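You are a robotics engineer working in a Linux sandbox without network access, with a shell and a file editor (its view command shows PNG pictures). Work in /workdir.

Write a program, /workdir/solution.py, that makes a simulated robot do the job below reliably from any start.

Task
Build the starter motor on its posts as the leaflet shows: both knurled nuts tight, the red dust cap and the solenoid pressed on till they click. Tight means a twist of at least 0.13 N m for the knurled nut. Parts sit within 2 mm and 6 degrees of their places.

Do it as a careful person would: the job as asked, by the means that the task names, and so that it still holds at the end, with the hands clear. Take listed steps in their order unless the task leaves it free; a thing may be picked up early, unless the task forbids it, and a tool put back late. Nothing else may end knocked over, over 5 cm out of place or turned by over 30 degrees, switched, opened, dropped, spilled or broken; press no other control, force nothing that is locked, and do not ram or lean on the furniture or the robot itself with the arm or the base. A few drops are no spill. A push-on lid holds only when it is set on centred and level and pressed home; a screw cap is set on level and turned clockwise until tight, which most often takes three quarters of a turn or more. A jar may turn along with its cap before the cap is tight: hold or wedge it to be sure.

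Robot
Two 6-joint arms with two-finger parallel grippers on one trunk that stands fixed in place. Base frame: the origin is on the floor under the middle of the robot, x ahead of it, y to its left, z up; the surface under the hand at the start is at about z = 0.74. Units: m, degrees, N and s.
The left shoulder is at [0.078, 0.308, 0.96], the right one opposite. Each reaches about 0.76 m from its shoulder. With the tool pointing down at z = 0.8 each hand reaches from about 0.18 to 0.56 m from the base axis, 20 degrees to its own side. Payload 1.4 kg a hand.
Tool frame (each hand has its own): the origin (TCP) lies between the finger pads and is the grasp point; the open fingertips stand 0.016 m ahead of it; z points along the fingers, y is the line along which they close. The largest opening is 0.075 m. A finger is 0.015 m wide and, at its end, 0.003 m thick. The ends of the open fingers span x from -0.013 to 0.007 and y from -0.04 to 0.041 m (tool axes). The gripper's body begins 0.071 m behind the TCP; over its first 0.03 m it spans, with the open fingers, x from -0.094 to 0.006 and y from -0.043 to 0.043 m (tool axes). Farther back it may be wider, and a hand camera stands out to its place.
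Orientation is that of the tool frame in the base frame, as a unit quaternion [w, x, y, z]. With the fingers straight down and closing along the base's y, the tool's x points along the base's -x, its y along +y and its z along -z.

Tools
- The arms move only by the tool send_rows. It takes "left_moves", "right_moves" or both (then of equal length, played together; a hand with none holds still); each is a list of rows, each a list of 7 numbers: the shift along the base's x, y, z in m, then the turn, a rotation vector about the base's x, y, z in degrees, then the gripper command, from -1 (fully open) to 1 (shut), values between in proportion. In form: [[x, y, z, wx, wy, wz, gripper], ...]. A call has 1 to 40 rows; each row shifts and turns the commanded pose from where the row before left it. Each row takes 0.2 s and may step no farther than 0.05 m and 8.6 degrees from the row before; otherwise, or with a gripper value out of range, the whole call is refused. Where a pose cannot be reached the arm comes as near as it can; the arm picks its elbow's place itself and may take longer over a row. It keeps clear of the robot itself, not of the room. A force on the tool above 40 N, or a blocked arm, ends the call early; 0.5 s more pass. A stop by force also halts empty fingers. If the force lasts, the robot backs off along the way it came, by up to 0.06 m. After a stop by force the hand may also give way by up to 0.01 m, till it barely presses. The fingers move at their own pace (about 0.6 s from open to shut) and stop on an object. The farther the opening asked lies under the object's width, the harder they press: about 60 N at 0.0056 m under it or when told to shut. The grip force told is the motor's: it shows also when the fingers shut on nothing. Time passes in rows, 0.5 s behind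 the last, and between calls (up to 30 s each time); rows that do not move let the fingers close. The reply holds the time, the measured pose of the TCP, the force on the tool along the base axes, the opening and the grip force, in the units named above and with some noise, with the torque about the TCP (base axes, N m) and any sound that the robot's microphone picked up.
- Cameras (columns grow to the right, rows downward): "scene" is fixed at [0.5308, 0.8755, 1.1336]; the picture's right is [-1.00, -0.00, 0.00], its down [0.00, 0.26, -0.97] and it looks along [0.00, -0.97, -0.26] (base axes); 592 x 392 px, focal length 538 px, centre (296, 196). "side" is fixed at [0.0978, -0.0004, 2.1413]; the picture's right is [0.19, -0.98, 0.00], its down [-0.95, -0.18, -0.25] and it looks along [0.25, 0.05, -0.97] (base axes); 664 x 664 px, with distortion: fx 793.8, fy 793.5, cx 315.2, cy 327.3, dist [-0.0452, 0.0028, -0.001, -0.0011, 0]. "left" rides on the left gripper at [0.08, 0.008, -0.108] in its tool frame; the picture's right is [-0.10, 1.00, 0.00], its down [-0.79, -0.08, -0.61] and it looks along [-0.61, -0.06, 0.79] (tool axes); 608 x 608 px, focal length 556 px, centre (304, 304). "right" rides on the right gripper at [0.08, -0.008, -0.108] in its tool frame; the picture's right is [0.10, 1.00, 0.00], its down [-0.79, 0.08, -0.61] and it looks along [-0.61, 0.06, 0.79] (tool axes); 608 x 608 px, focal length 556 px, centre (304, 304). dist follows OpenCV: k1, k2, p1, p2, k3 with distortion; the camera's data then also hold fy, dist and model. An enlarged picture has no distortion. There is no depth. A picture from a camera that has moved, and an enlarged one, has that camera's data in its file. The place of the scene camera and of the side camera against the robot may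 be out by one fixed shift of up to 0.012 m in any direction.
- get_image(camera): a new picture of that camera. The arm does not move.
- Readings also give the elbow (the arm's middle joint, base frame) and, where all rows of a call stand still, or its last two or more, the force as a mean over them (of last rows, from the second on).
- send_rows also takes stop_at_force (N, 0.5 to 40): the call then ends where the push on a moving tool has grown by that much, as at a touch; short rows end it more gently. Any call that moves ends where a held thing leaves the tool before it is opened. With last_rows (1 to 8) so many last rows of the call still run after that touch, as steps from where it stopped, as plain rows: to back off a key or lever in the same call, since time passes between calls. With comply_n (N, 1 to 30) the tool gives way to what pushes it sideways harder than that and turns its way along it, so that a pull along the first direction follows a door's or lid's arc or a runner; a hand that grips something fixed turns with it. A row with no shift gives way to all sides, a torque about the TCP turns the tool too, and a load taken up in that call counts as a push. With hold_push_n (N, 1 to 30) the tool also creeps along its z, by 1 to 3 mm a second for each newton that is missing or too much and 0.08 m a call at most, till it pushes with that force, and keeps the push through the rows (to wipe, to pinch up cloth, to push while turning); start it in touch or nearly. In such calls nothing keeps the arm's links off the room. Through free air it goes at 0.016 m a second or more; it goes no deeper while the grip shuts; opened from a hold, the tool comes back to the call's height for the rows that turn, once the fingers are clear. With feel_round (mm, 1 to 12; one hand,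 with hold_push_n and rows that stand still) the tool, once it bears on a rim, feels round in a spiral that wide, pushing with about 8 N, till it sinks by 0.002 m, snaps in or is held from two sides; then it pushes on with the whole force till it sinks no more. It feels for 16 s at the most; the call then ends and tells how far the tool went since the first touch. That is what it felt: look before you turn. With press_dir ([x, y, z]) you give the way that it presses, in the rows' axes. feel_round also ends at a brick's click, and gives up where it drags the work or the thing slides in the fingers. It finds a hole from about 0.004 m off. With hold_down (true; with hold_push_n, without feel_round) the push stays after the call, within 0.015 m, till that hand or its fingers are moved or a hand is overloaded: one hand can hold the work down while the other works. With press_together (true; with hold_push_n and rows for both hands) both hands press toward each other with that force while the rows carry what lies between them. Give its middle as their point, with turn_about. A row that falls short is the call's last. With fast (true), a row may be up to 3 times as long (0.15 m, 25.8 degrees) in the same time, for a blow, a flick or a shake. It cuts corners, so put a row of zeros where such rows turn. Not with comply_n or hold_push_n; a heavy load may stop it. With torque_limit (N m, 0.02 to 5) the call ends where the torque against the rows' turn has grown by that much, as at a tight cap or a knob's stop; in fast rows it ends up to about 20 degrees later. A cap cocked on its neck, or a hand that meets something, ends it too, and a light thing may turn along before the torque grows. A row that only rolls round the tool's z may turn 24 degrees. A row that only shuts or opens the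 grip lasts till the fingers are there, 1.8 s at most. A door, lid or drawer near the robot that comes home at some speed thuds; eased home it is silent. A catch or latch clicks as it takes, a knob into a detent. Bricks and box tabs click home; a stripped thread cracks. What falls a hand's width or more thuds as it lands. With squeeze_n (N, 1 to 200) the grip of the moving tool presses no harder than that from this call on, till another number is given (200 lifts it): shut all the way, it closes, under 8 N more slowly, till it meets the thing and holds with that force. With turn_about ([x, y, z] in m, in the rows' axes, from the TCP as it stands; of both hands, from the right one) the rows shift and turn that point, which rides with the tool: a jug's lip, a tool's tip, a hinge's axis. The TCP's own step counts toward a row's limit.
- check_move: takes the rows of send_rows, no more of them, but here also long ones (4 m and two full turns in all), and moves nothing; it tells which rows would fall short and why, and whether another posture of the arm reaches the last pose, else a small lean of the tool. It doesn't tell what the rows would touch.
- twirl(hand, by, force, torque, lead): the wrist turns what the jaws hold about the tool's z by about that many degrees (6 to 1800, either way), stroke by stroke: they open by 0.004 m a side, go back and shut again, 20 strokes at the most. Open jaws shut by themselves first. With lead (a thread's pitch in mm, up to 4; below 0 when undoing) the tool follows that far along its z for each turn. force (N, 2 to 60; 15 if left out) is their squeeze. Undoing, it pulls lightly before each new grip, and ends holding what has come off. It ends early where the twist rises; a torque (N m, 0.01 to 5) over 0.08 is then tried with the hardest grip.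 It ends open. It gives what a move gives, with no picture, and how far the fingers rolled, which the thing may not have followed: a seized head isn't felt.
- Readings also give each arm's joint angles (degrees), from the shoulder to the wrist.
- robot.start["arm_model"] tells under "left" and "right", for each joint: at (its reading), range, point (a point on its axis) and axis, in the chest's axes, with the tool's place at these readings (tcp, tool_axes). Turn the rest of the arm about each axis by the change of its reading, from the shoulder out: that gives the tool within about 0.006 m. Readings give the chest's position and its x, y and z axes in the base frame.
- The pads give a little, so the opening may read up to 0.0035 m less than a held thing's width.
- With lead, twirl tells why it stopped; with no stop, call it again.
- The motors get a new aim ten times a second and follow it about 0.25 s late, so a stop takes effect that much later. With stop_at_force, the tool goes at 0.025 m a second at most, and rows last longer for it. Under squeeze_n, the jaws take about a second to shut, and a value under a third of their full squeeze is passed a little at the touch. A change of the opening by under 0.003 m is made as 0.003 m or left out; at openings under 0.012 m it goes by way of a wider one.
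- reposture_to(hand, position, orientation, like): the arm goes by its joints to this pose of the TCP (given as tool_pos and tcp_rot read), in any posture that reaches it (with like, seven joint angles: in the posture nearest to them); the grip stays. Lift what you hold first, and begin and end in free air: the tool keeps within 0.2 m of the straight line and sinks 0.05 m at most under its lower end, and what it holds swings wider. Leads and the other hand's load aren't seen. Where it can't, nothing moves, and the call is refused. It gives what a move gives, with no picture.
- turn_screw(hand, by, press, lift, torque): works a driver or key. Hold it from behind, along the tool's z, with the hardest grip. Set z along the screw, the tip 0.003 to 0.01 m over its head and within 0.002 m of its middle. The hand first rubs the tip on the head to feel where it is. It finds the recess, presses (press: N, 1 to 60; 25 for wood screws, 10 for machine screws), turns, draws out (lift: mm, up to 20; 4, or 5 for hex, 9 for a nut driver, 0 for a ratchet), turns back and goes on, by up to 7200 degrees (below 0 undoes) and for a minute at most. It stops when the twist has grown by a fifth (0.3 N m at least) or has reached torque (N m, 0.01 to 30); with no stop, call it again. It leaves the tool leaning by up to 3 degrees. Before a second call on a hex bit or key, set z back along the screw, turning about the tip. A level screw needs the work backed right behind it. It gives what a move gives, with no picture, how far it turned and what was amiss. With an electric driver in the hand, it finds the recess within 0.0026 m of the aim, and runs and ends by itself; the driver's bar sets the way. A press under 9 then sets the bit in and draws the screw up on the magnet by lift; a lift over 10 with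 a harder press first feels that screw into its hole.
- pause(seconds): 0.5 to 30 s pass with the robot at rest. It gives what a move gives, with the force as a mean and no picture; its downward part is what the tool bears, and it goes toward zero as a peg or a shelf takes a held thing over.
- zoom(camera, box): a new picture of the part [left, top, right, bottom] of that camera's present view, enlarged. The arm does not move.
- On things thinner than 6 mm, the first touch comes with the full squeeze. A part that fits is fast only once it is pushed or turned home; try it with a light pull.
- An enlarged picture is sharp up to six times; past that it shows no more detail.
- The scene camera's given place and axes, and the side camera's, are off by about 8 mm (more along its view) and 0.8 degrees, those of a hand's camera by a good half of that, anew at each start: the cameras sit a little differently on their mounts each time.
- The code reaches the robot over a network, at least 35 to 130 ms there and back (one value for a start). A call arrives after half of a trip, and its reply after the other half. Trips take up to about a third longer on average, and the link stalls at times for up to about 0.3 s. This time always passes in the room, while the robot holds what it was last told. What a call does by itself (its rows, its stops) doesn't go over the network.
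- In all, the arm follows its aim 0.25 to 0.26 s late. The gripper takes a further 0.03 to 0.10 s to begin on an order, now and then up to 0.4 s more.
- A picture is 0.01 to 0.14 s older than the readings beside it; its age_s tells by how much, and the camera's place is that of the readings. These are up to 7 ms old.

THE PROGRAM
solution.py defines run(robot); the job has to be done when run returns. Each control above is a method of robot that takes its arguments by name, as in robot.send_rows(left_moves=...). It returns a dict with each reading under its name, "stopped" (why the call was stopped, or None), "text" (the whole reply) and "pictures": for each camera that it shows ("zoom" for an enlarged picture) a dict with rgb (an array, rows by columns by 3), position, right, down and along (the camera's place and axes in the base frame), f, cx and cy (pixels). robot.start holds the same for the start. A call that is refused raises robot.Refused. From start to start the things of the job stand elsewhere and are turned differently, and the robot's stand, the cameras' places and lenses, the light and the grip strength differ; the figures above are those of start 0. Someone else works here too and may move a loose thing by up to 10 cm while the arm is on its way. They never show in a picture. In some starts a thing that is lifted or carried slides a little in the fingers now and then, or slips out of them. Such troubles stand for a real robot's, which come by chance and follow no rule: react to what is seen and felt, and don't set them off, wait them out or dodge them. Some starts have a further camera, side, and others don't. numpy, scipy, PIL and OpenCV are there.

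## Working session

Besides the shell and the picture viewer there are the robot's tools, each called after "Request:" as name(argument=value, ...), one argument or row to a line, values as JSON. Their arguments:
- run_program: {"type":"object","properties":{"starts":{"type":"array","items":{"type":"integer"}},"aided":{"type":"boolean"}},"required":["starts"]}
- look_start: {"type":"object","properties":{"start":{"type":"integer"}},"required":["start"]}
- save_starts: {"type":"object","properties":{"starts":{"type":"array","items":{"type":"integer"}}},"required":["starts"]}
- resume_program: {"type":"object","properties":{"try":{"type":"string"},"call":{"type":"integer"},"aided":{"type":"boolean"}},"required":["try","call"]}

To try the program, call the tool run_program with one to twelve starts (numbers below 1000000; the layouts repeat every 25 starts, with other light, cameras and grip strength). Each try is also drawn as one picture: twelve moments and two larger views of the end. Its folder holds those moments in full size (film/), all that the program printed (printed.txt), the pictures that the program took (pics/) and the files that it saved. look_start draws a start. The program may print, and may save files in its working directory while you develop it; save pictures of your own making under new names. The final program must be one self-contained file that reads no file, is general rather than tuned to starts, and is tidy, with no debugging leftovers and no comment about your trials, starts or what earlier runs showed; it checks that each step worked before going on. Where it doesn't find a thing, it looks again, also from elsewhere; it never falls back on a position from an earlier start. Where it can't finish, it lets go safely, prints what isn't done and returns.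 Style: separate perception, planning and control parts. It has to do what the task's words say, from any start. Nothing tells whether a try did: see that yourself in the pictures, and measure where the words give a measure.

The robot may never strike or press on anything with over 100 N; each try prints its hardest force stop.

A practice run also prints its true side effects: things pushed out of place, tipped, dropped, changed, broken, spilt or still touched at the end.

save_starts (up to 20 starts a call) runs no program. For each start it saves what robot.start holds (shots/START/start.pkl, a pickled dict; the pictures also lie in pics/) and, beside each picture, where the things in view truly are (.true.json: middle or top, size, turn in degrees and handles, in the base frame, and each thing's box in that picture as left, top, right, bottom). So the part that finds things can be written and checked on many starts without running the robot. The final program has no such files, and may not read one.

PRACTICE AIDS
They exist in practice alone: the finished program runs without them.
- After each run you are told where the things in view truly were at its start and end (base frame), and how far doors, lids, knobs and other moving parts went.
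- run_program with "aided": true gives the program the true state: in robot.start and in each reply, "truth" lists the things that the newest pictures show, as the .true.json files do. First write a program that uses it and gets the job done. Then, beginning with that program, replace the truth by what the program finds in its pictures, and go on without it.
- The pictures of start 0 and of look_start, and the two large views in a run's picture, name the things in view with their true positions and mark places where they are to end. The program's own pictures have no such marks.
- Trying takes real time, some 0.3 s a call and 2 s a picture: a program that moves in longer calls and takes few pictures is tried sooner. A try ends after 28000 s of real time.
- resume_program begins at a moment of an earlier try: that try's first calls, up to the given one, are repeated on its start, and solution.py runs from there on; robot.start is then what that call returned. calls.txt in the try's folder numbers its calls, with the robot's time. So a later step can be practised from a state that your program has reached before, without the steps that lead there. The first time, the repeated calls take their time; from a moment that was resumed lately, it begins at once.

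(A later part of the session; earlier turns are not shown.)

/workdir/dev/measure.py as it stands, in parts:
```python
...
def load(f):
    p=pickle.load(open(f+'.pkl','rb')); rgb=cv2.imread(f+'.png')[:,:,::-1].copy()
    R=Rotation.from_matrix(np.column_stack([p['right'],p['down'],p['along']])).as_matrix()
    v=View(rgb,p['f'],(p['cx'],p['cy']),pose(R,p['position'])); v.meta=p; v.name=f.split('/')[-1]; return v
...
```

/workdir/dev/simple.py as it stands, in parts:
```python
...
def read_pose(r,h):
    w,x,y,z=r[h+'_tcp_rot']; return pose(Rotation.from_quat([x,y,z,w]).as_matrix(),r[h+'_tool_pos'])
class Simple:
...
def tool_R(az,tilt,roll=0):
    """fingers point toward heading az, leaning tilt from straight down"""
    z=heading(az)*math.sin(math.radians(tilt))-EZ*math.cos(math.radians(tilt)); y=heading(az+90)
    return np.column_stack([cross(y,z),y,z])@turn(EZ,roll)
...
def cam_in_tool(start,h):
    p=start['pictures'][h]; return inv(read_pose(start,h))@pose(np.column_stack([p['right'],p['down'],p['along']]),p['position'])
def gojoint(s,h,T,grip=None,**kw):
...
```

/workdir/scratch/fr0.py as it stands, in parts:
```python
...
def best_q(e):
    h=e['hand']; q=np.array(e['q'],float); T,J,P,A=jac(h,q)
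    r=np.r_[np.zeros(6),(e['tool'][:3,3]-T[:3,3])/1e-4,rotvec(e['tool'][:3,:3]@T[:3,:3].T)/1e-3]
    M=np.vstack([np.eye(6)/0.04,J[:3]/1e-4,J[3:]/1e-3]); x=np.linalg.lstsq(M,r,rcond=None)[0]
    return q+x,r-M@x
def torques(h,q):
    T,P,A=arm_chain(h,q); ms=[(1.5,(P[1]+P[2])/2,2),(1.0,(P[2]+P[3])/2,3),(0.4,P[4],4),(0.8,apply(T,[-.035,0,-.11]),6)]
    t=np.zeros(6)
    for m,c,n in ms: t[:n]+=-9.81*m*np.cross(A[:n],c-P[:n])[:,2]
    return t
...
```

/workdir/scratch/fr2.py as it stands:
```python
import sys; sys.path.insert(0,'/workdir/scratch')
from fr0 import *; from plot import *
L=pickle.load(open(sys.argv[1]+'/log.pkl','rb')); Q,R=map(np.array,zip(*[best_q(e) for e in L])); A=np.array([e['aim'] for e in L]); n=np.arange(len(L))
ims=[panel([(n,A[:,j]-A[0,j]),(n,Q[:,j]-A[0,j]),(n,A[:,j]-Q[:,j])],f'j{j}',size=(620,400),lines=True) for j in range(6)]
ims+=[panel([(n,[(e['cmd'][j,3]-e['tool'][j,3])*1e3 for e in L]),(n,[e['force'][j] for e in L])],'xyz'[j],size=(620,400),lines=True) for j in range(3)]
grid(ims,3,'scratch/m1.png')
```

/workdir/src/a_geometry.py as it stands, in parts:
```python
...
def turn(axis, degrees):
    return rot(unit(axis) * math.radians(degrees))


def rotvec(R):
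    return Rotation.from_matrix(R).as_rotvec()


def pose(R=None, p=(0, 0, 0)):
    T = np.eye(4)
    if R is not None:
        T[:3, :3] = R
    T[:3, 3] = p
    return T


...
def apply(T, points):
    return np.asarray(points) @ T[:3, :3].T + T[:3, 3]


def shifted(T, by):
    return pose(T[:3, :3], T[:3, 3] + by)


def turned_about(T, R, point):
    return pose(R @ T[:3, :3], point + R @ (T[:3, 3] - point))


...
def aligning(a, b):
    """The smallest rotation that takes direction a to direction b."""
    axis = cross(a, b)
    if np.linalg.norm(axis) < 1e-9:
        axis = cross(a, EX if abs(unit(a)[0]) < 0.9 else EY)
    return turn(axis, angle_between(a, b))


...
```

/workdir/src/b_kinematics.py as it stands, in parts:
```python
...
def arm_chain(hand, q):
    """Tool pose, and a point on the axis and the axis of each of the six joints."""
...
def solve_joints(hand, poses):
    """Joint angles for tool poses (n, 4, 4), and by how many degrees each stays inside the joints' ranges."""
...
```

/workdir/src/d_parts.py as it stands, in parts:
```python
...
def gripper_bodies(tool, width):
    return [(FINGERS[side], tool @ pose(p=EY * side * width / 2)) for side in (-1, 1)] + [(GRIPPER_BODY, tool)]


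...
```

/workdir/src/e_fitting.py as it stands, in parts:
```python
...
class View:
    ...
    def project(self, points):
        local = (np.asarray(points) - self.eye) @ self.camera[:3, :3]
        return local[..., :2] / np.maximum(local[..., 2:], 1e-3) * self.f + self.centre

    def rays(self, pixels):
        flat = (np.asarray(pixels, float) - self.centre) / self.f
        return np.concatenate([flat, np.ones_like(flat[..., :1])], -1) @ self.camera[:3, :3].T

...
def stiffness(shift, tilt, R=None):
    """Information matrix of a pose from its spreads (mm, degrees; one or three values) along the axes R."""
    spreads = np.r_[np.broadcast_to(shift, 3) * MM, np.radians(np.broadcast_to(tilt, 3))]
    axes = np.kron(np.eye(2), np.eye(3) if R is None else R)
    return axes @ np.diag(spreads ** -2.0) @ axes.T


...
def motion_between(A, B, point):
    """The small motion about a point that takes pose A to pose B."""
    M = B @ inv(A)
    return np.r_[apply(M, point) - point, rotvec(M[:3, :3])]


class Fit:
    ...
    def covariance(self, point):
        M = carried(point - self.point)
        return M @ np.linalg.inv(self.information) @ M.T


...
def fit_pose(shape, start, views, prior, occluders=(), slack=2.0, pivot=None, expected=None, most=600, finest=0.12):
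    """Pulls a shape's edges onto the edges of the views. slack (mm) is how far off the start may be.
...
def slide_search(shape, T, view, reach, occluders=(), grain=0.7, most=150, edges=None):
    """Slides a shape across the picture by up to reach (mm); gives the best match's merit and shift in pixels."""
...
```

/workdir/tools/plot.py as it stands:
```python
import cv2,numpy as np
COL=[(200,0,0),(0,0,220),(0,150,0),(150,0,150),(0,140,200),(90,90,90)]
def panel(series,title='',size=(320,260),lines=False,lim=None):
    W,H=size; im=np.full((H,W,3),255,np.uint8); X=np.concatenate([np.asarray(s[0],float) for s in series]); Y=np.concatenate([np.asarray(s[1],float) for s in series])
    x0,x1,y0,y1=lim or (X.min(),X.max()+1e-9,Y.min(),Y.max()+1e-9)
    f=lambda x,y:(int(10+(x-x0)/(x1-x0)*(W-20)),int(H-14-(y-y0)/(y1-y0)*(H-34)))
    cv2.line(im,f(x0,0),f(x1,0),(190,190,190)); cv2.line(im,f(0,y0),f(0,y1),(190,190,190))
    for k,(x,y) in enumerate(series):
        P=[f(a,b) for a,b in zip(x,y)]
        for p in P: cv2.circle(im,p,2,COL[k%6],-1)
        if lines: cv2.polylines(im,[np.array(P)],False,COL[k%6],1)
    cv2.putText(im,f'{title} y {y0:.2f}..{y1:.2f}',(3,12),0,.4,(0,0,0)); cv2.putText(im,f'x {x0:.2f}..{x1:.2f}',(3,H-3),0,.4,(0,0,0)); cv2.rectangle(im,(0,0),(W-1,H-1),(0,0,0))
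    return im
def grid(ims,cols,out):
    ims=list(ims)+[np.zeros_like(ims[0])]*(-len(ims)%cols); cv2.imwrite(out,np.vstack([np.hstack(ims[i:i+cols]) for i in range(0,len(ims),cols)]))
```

View /workdir/scratch/m1.png

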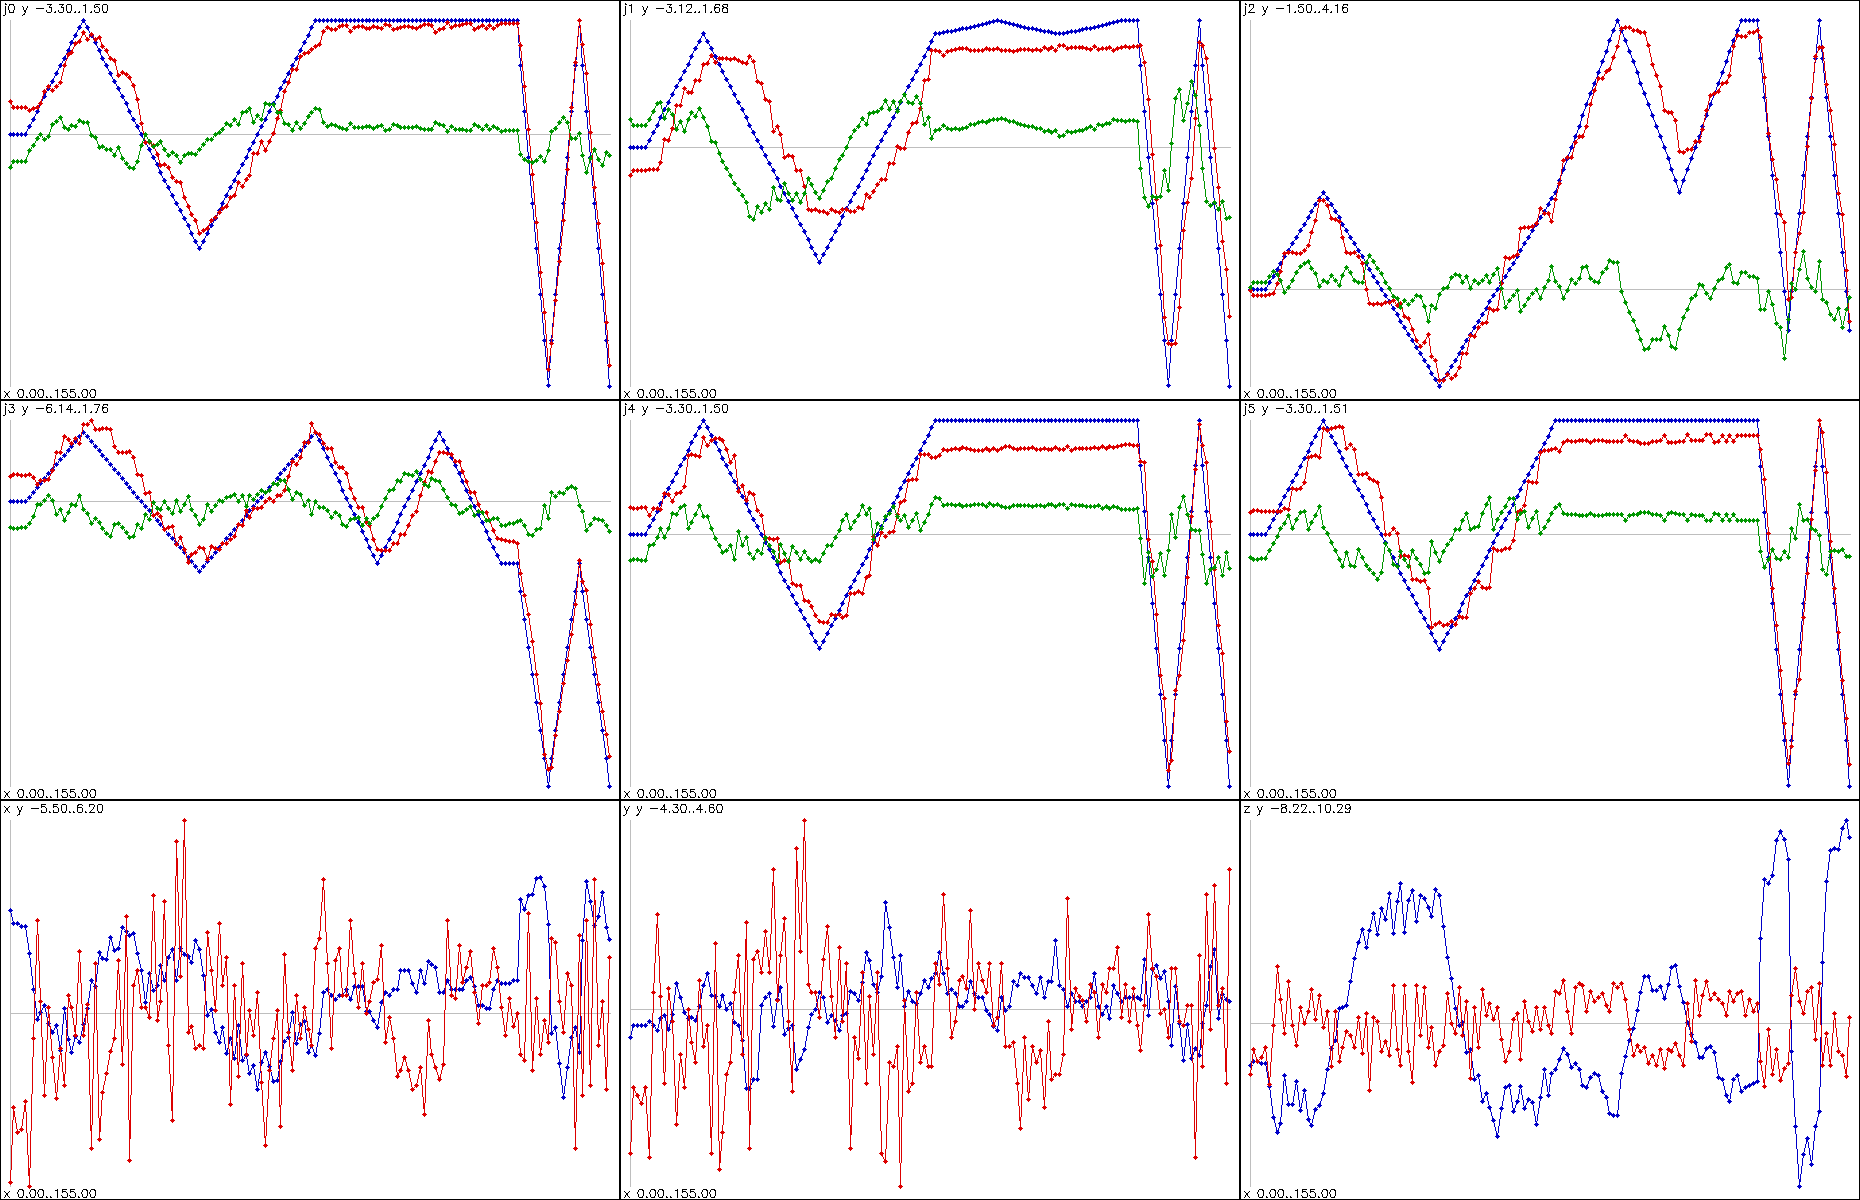

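```bash
cd /workdir
cat > solution.py <<'EOF'
import sys; sys.path.insert(0,'/workdir/dev'); sys.path.insert(0,'/workdir/scratch')
from simple import *
def run(robot):
    s=Simple(robot); log=[]; h='right'; rng=np.random.default_rng(0)
    def note(kind):
        r=s.r; log.append(dict(hand=h,kind=kind,cmd=s.cmd[h].copy(),aim=solve_joints(h,s.cmd[h])[0][0],q=np.delete(r[h+'_joint angles'],2),tool=read_pose(r,h),elbow=r[h+'_elbow'],force=r[h+'_wrist_force'],torque=r[h+'_torque'],t=r['t'],stopped=r['stopped']))
    def play(Q,kind):
        P=[s.cmd[h]]+[arm_chain(h,q)[0] for q in Q]
        s.r=robot.send_rows(right_moves=[[float(v) for v in list(b[:3,3]-a[:3,3])+list(np.degrees(rotvec(b[:3,:3]@a[:3,:3].T)))+[-1]] for a,b in zip(P,P[1:])]); s.cmd[h]=P[-1]; note(kind)
    gojoint(s,'left',pose(tool_R(10,10),[0.3,0.42,1.02]))
    gojoint(s,h,pose(tool_R(40,30),[0.42,-0.03,0.98])); q0=solve_joints(h,s.cmd[h])[0][0]
    for k in range(6): play([q0-2.5,q0-2.5,q0],'rep1')
    for k in range(20): q=q0+0.05*k; play([q-2.5,q-2.5,q],'ramp1')
    for k in range(20): q=q0+0.05*k; play([q-2.5,q-2.5,q-1.8,q-1.2,q-.6,q],'ramp4')
    for k in range(20): q=q0+0.05*k; play([q-2,q+1.5,q-1.2,q+.9,q-.7,q+.5,q-.3,q],'dither')
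    for k in range(12): q=q0+1+0.05*k; play([q+.6,q],'pulse.6')
    for k in range(12): q=q0+1.6-0.05*k; play([q-1.0,q],'pulse-1')
    pickle.dump(log,open('log.pkl','wb'))
EOF
```

```text
(no output)
```

Request:
run_program(
  starts=[3],
)

```text
start 3: the program crashed; ended at 34 s after 29 calls; force stops 0; side effects: none; picture: runs/012_start3/film.png
truly, at the start (base frame, m): pinion drive middle [0.605, -0.15, 0.761], turned 96.0 degrees; shift fork middle [0.368, 0.008, 0.76], turned -118.0 degrees; ring gear middle [0.333, 0.411, 0.762], turned -19.0 degrees; planet carrier middle [0.424, -0.084, 0.785], turned 11.0 degrees; planet gear middle [0.512, 0.011, 0.756], turned 44.0 degrees; planet gear middle [0.584, 0.112, 0.756], turned -120.0 degrees; planet gear middle [0.53, -0.072, 0.756], turned 30.0 degrees; gear cover plate middle [0.284, 0.059, 0.753], turned -3.0 degrees; starter armature middle [0.271, 0.21, 0.791], turned -61.0 degrees; field frame middle [0.634, 0.336, 0.786], turned -169.0 degrees; brush plate middle [0.46, 0.26, 0.759], turned -126.0 degrees; end bracket middle [0.451, 0.402, 0.764], turned -148.0 degrees; solenoid plunger middle [0.653, -0.05, 0.762], turned 147.0 degrees; return spring middle [0.627, 0.233, 0.746], turned -87.0 degrees; knurled nut middle [0.337, -0.164, 0.746], turned -53.0 degrees; knurled nut middle [0.305, -0.11, 0.758], turned 39.0 degrees
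truly, at the end (base frame, m): pinion drive middle [0.605, -0.15, 0.761], turned 96.0 degrees; shift fork middle [0.368, 0.008, 0.76], turned -118.0 degrees; ring gear middle [0.333, 0.411, 0.762], turned -19.0 degrees; planet carrier middle [0.424, -0.084, 0.785], turned 11.0 degrees; planet gear middle [0.512, 0.011, 0.756], turned 44.0 degrees; planet gear middle [0.584, 0.112, 0.756], turned -120.0 degrees; planet gear middle [0.53, -0.072, 0.756], turned 30.0 degrees; gear cover plate middle [0.284, 0.059, 0.753], turned -3.0 degrees; starter armature middle [0.271, 0.21, 0.791], turned -61.0 degrees; field frame middle [0.634, 0.336, 0.786], turned -169.0 degrees; brush plate middle [0.46, 0.26, 0.759], turned -126.0 degrees; end bracket middle [0.451, 0.402, 0.764], turned -148.0 degrees; solenoid plunger middle [0.653, -0.05, 0.762], turned 147.0 degrees; return spring middle [0.627, 0.233, 0.746], turned -87.0 degrees; knurled nut middle [0.337, -0.164, 0.746], turned -53.0 degrees; knurled nut middle [0.305, -0.11, 0.758], turned 39.0 degrees
Traceback (most recent call last):
  File "solution.py", line 14, in run
    for k in range(20): q=q0+0.05*k; play([q-2.5,q-2.5,q-1.8,q-1.2,q-.6,q],'ramp4')
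                                     ~~~~^^^^^^^^^^^^^^^^^^^^^^^^^^^^^^^^^^^^^^^^^^
  File "solution.py", line 9, in play
    s.r=robot.send_rows(right_moves=[[float(v) for v in list(b[:3,3]-a[:3,3])+list(np.degrees(rotvec(b[:3,:3]@a[:3,:3].T)))+[-1]] for a,b in zip(P,P[1:])]); s.cmd[h]=P[-1]; note(kind)
        ~~~~~~~~~~~~~~~^^^^^^^^^^^^^^^^^^^^^^^^^^^^^^^^^^^^^^^^^^^^^^^^^^^^^^^^^^^^^^^^^^^^^^^^^^^^^^^^^^^^^^^^^^^^^^^^^^^^^^^^^^^^^^^^^^^^^^^^^^^^^^^^^^^^
Refused: row 1 steps farther than a row can; nothing moved
```

```bash
cd /workdir; python3 scratch/fr2.py runs/012_start3
```

```text
Traceback (most recent call last):
  File "/workdir/scratch/fr2.py", line 3, in <module>
    L=pickle.load(open(sys.argv[1]+'/log.pkl','rb')); Q,R=map(np.array,zip(*[best_q(e) for e in L])); A=np.array([e['aim'] for e in L]); n=np.arange(len(L))
                  ~~~~^^^^^^^^^^^^^^^^^^^^^^^^^^^^^
FileNotFoundError: [Errno 2] No such file or directory: 'runs/012_start3/log.pkl'
```

View /workdir/scratch/m1.png

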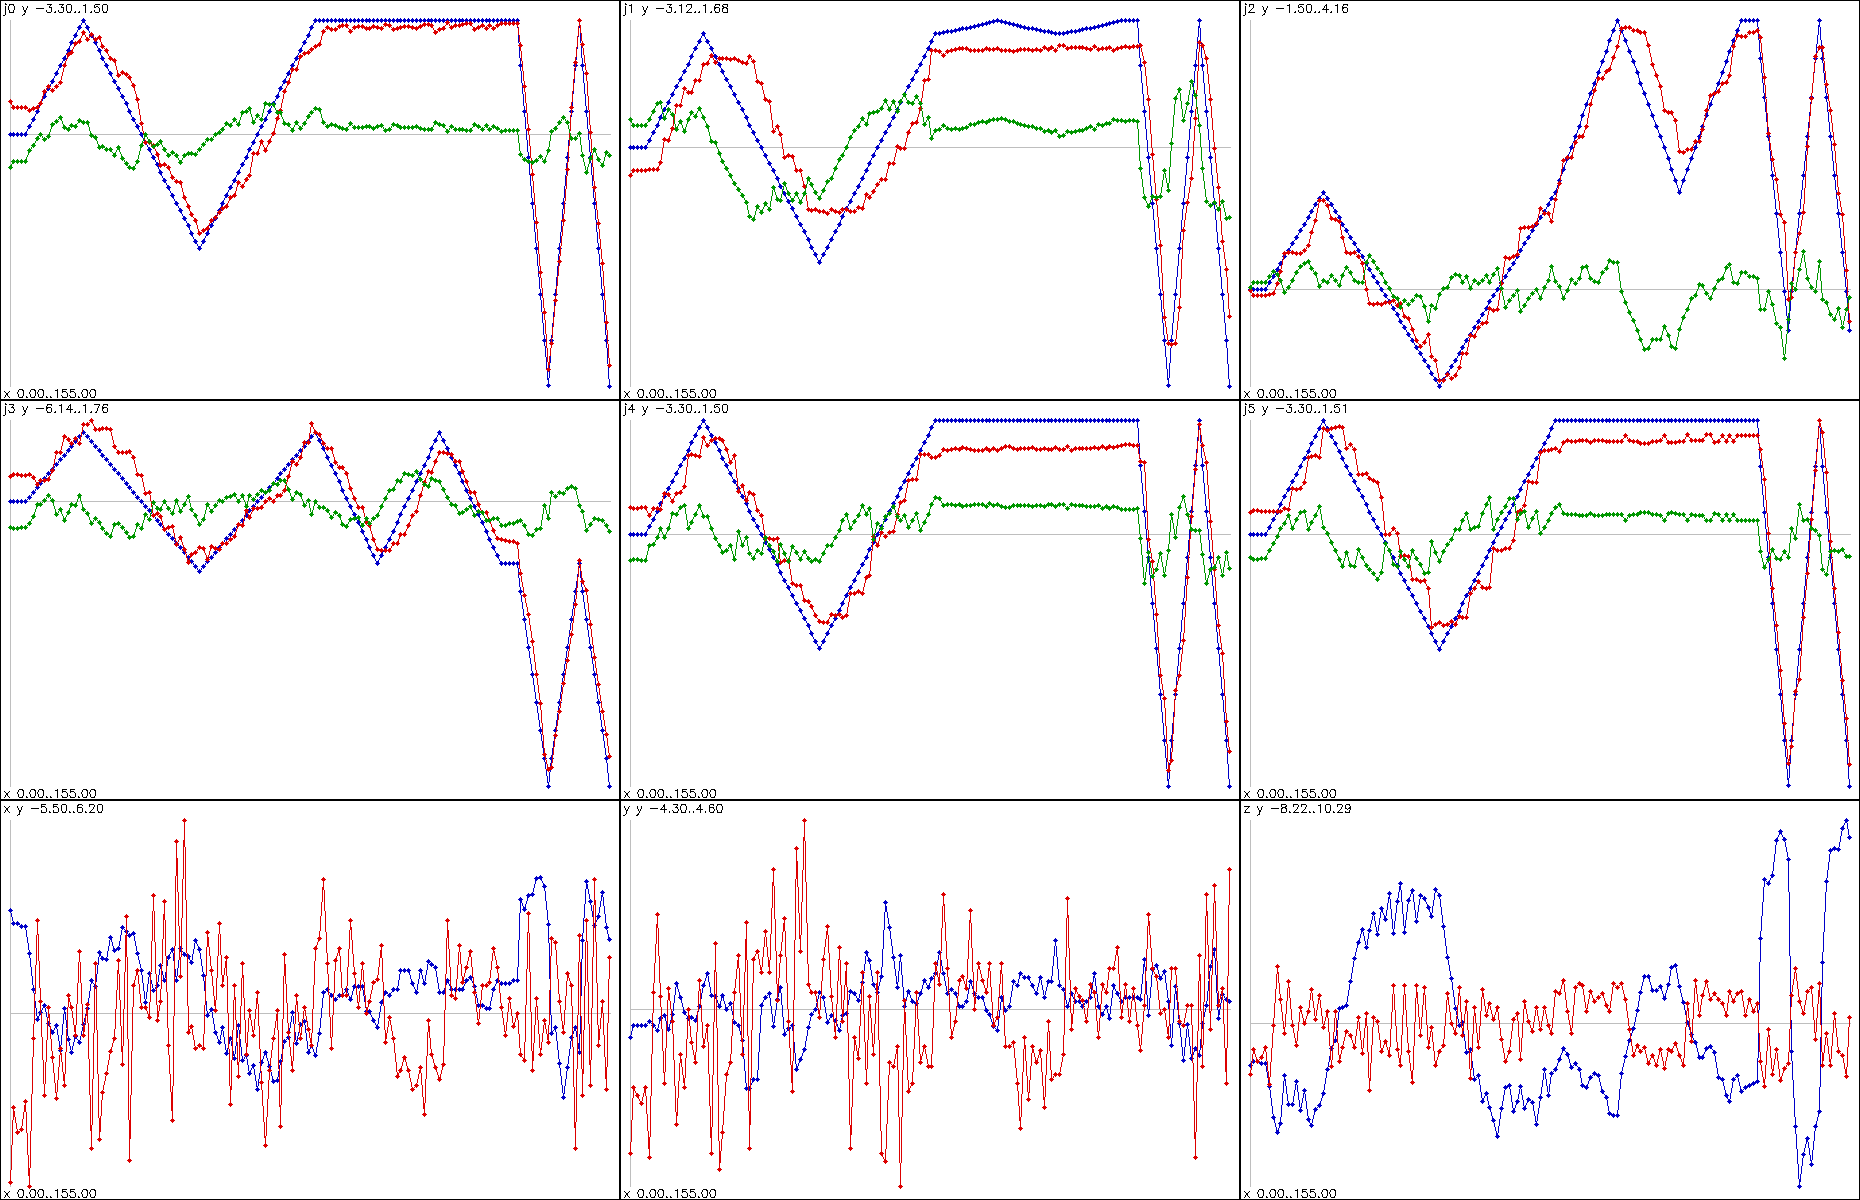

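```bash
cd /workdir; python3 - <<'EOF'
s=open('solution.py').read()
s=s.replace("[q0-2.5,q0-2.5,q0]","[q0-1,q0-2,q0-2,q0]").replace("[q-2.5,q-2.5,q]","[q-1,q-2,q-2,q]").replace("[q-2.5,q-2.5,q-1.8","[q-1,q-2.3,q-2.3,q-1.8").replace("[q-2,q+1.5,q-1.2,q+.9,q-.7,q+.5,q-.3,q]","[q-1.3,q+1.1,q-.95,q+.8,q-.65,q+.5,q-.3,q]")
open('solution.py','w').write(s)
EOF
```

```text
(no output)
```

Request:
run_program(
  starts=[3],
)

```text
start 3: the program ran to its end; ended at 146 s after 92 calls; force stops 0; side effects: none; picture: runs/013_start3/film.png
truly, at the start (base frame, m): pinion drive middle [0.605, -0.15, 0.761], turned 96.0 degrees; shift fork middle [0.368, 0.008, 0.76], turned -118.0 degrees; ring gear middle [0.333, 0.411, 0.762], turned -19.0 degrees; planet carrier middle [0.424, -0.084, 0.785], turned 11.0 degrees; planet gear middle [0.512, 0.011, 0.756], turned 44.0 degrees; planet gear middle [0.584, 0.112, 0.756], turned -120.0 degrees; planet gear middle [0.53, -0.072, 0.756], turned 30.0 degrees; gear cover plate middle [0.284, 0.059, 0.753], turned -3.0 degrees; starter armature middle [0.271, 0.21, 0.791], turned -61.0 degrees; field frame middle [0.634, 0.336, 0.786], turned -169.0 degrees; brush plate middle [0.46, 0.26, 0.759], turned -126.0 degrees; end bracket middle [0.451, 0.402, 0.764], turned -148.0 degrees; solenoid plunger middle [0.653, -0.05, 0.762], turned 147.0 degrees; return spring middle [0.627, 0.233, 0.746], turned -87.0 degrees; knurled nut middle [0.337, -0.164, 0.746], turned -53.0 degrees; knurled nut middle [0.305, -0.11, 0.758], turned 39.0 degrees
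truly, at the end (base frame, m): pinion drive middle [0.605, -0.15, 0.761], turned 96.0 degrees; shift fork middle [0.368, 0.008, 0.76], turned -118.0 degrees; ring gear middle [0.333, 0.411, 0.762], turned -19.0 degrees; planet carrier middle [0.424, -0.084, 0.785], turned 11.0 degrees; planet gear middle [0.512, 0.011, 0.756], turned 44.0 degrees; planet gear middle [0.584, 0.112, 0.756], turned -120.0 degrees; planet gear middle [0.53, -0.072, 0.756], turned 30.0 degrees; gear cover plate middle [0.284, 0.059, 0.753], turned -3.0 degrees; starter armature middle [0.271, 0.21, 0.791], turned -61.0 degrees; field frame middle [0.634, 0.336, 0.786], turned -169.0 degrees; brush plate middle [0.46, 0.26, 0.759], turned -126.0 degrees; end bracket middle [0.451, 0.402, 0.764], turned -148.0 degrees; solenoid plunger middle [0.653, -0.05, 0.762], turned 147.0 degrees; return spring middle [0.627, 0.233, 0.746], turned -87.0 degrees; knurled nut middle [0.337, -0.164, 0.746], turned -53.0 degrees; knurled nut middle [0.305, -0.11, 0.758], turned 39.0 degrees
```

```bash
cd /workdir; python3 scratch/fr2.py runs/013_start3
```

```text
(no output)
```

View /workdir/scratch/m1.png

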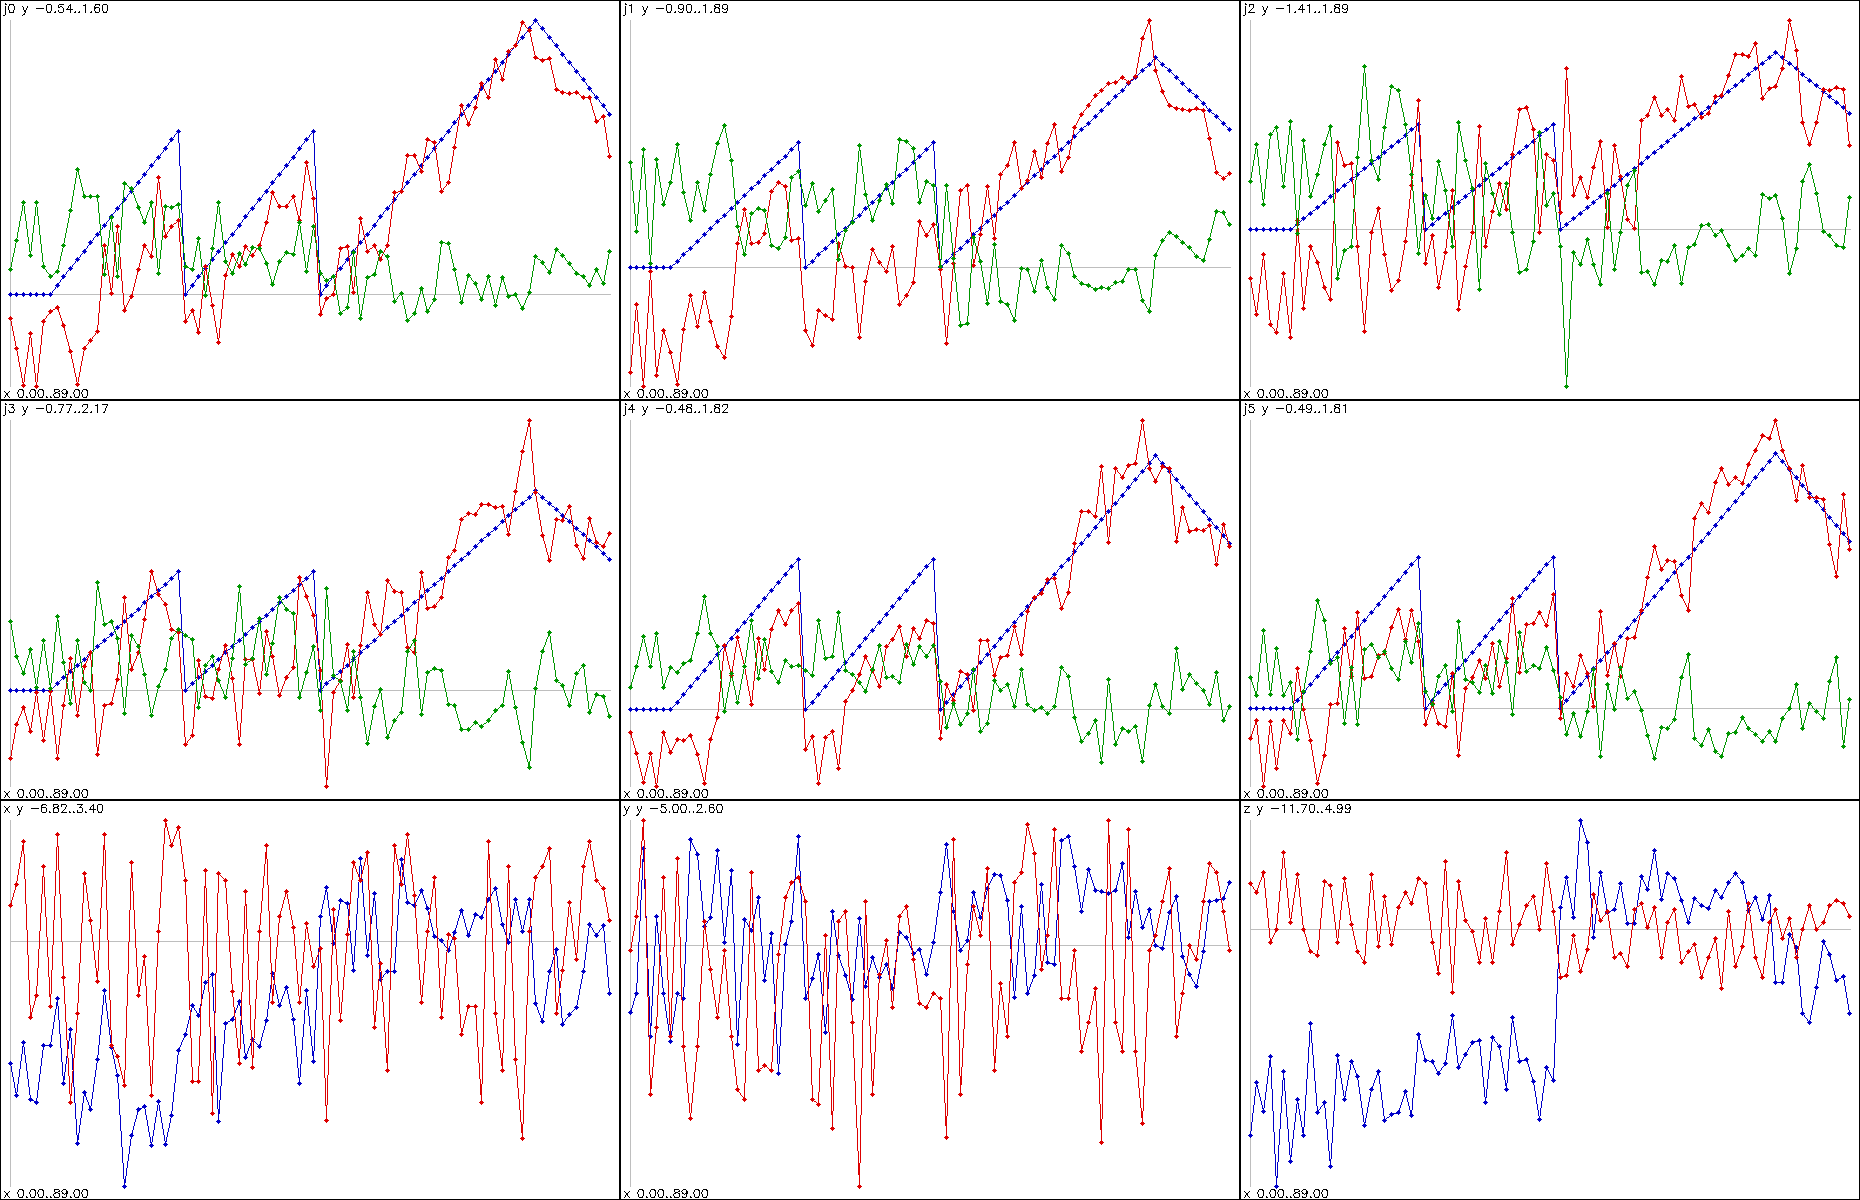

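```bash
cd /workdir
cat > scratch/cal1.py <<'EOF'
import sys; sys.path.insert(0,'/workdir/scratch')
from fr0 import *; from simple import cam_in_tool
for s in (2,3):
    H,log=pickle.load(open(f'runs/010_start{s}/log.pkl','rb')); st=pickle.load(open(f'shots/{s}/start.pkl','rb')); D=[]; t=time.time()
    for i,e in enumerate(log):
        if 'shot' not in e: continue
        h=e['hand']; v=load(f'runs/010_start{s}/ph/'+e['shot']); X=cam_in_tool(st,h); tool=v.camera@inv(X); occ=gripper_bodies(tool,0.075); C=[]
        for a in (-6,-3,0,3,6):
            for sc in (.93,1,1.07):
                c=apply(H,HOUSING.middle); T=shifted(turned_about(H,turn(c-v.eye,a),c),(c-v.eye)*(sc-1)); m,sf=slide_search(HOUSING,T,v,70,grain=1.5,most=200); c=apply(T,HOUSING.middle)
                C.append((m,turned_about(T,aligning(c-v.eye,v.rays(v.project(c)+sf)),v.eye)))
        C.sort(key=lambda a:-a[0]); f=max((fit_pose(HOUSING,T,[v],stiffness(30,6),occ,slack=5) for m,T in C[:3]),key=lambda f:f.score)
        f=fit_pose(HOUSING,f.T,[v],stiffness(30,6),occ,slack=1,most=1200)
        q=solve_joints(h,tool)[0][0]; qb=best_q(e)[0]
        k=i-1 if e['kind']=='still' else i
        D.append(dict(h=h,q=q,X=X,Ch=inv(f.T)@v.camera,score=f.score,n=f.count,name=e['shot'],dq=qb-best_q(log[k-1])[0],dread=q-qb,lag=e['aim']-qb,cov=f.covariance(f.point)))
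    print(s,time.time()-t,np.round([d['score'] for d in D],2),np.std([d['dread'] for d in D],0),np.sqrt(np.diag(D[0]['cov']))*1e3)
    pickle.dump((H,D),open(f'scratch/cal_{s}.pkl','wb'))
EOF
python3 scratch/cal1.py
cat > scratch/cal2.py <<'EOF'
import sys; sys.path.insert(0,'/workdir/scratch')
from fr0 import *
from scipy.optimize import least_squares
for s in (2,3):
  H0,D=pickle.load(open(f'scratch/cal_{s}.pkl','rb')); D=[d for d in D if d['score']>0.55]
  for d in D: d['tq']=torques(d['h'],d['q'])
  for use in ('','g','gs','gsb','gsbe','gsbel'):
    n=36
    def res(x,show=False):
        H=pose(turn(EZ,x[2]),[x[0],x[1],0.752]); out=[]; E=[]
        for d in D:
            p=x[3:3+n] if d['h']=='left' else x[3+n:]
            q=d['q']+p[:6]
            if 'g' in use: q=q+p[12:18]*d['tq']
            if 's' in use: q=q+p[18:24]*np.tanh(d['tq']/0.03)
            if 'b' in use: q=q+p[24:30]*np.tanh(d['dq']/0.3)
            if 'e' in use: q=q+p[30:36]*(d['q']-[40,10,90,60,90,0])/57
            C=arm_chain(d['h'],q)[0]@d['X']@pose(rot(np.radians(p[9:12])),p[6:9]*MM); M=H@d['Ch']
            e=motion_between(M,C,apply(H,[0,0,.06])); e=np.r_[e[:3]/MM,np.degrees(e[3:])]; E.append(e)
            out.append(e/[.5,.5,.5,.15,.15,.15])
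        for p in (x[3:3+n],x[3+n:]): out.append(p/np.r_[[3]*6,[4]*3,[.4]*3,[.3,.3,.3,1,1,1],[.5]*6,[.3]*6,[.5]*6])
        if show: return np.array(E)
        return np.concatenate(out)
    if 'l' in use: continue
    x=np.zeros(3+2*n); x[:2]=H0[:2,3]
    r=least_squares(res,x,x_scale=np.r_[.001,.001,np.ones(1+2*n)],max_nfev=8); print(s,use,res(r.x,True).std(0),r.x[:3])
    if use=='gsbe':
        for p in (r.x[3:3+n],r.x[3+n:]): print(p.reshape(6,6))
EOF
time python3 scratch/cal2.py
```

```text
2 8.82193899154663 [0. 0. 0. 0. 0. 0. 0. 0. 0. 0. 0. 0. 0. 0. 0. 0. 0. 0. 0. 0. 0. 0. 0. 0. 0. 0. 0. 0. 0. 0. 0. 0. 0. 0. 0. 0. 0. 0. 0. 0. 0. 0. 0. 0. 0. 0. 0. 0. 0. 0. 0. 0. 0. 0. 0. 0.
 0. 0. 0. 0. 0. 0. 0. 0. 0. 0.] [0.085 0.123 0.217 0.163 0.082 0.158] [ 30.    30.    30.   104.72 104.72 104.72]
3 8.868304252624512 [0. 0. 0. 0. 0. 0. 0. 0. 0. 0. 0. 0. 0. 0. 0. 0. 0. 0. 0. 0. 0. 0. 0. 0. 0. 0. 0. 0. 0. 0. 0. 0. 0. 0. 0. 0. 0. 0. 0. 0. 0. 0. 0. 0. 0. 0. 0. 0. 0. 0. 0. 0. 0. 0. 0. 0.
 0. 0. 0. 0. 0. 0. 0. 0. 0. 0.] [0.113 0.204 0.31  0.137 0.078 0.117] [ 30.    30.    30.   104.72 104.72 104.72]
2  nan [0.425 0.046 0.   ]
2 g nan [0.425 0.046 0.   ]
2 gs nan [0.425 0.046 0.   ]
2 gsb nan [0.425 0.046 0.   ]
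2 gsbe nan [0.425 0.046 0.   ]
[[0. 0. 0. 0. 0. 0.]
 [0. 0. 0. 0. 0. 0.]
 [0. 0. 0. 0. 0. 0.]
 [0. 0. 0. 0. 0. 0.]
 [0. 0. 0. 0. 0. 0.]
 [0. 0. 0. 0. 0. 0.]]
[[0. 0. 0. 0. 0. 0.]
 [0. 0. 0. 0. 0. 0.]
 [0. 0. 0. 0. 0. 0.]
 [0. 0. 0. 0. 0. 0.]
 [0. 0. 0. 0. 0. 0.]
 [0. 0. 0. 0. 0. 0.]]
3  nan [0.441 0.152 0.   ]
3 g nan [0.441 0.152 0.   ]
3 gs nan [0.441 0.152 0.   ]
3 gsb nan [0.441 0.152 0.   ]
3 gsbe nan [0.441 0.152 0.   ]
[[0. 0. 0. 0. 0. 0.]
 [0. 0. 0. 0. 0. 0.]
 [0. 0. 0. 0. 0. 0.]
 [0. 0. 0. 0. 0. 0.]
 [0. 0. 0. 0. 0. 0.]
 [0. 0. 0. 0. 0. 0.]]
[[0. 0. 0. 0. 0. 0.]
 [0. 0. 0. 0. 0. 0.]
 [0. 0. 0. 0. 0. 0.]
 [0. 0. 0. 0. 0. 0.]
 [0. 0. 0. 0. 0. 0.]
 [0. 0. 0. 0. 0. 0.]]
numpy/_core/_methods.py:222: RuntimeWarning: Degrees of freedom <= 0 for slice
  ret = _var(a, axis=axis, dtype=dtype, out=out, ddof=ddof,
numpy/_core/_methods.py:180: RuntimeWarning: invalid value encountered in divide
  arrmean = um.true_divide(arrmean, div, out=arrmean,
numpy/_core/_methods.py:214: RuntimeWarning: invalid value encountered in scalar divide
  ret = ret.dtype.type(ret / rcount)

real	0m0.639s
user	0m0.727s
sys	0m0.066s
```

```bash
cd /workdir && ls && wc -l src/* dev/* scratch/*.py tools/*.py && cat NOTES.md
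```

```text
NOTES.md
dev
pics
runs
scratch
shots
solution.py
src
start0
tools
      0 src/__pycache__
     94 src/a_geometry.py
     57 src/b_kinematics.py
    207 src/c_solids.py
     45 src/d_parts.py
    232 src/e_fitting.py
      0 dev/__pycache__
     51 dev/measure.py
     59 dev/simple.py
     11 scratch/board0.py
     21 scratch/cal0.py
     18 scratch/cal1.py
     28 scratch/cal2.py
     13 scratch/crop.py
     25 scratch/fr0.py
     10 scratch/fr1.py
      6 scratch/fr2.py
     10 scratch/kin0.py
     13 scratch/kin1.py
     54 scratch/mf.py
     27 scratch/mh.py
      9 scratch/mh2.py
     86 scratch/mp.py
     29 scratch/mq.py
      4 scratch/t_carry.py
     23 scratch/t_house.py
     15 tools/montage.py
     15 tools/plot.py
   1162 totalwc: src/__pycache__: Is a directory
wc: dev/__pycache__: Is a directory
```

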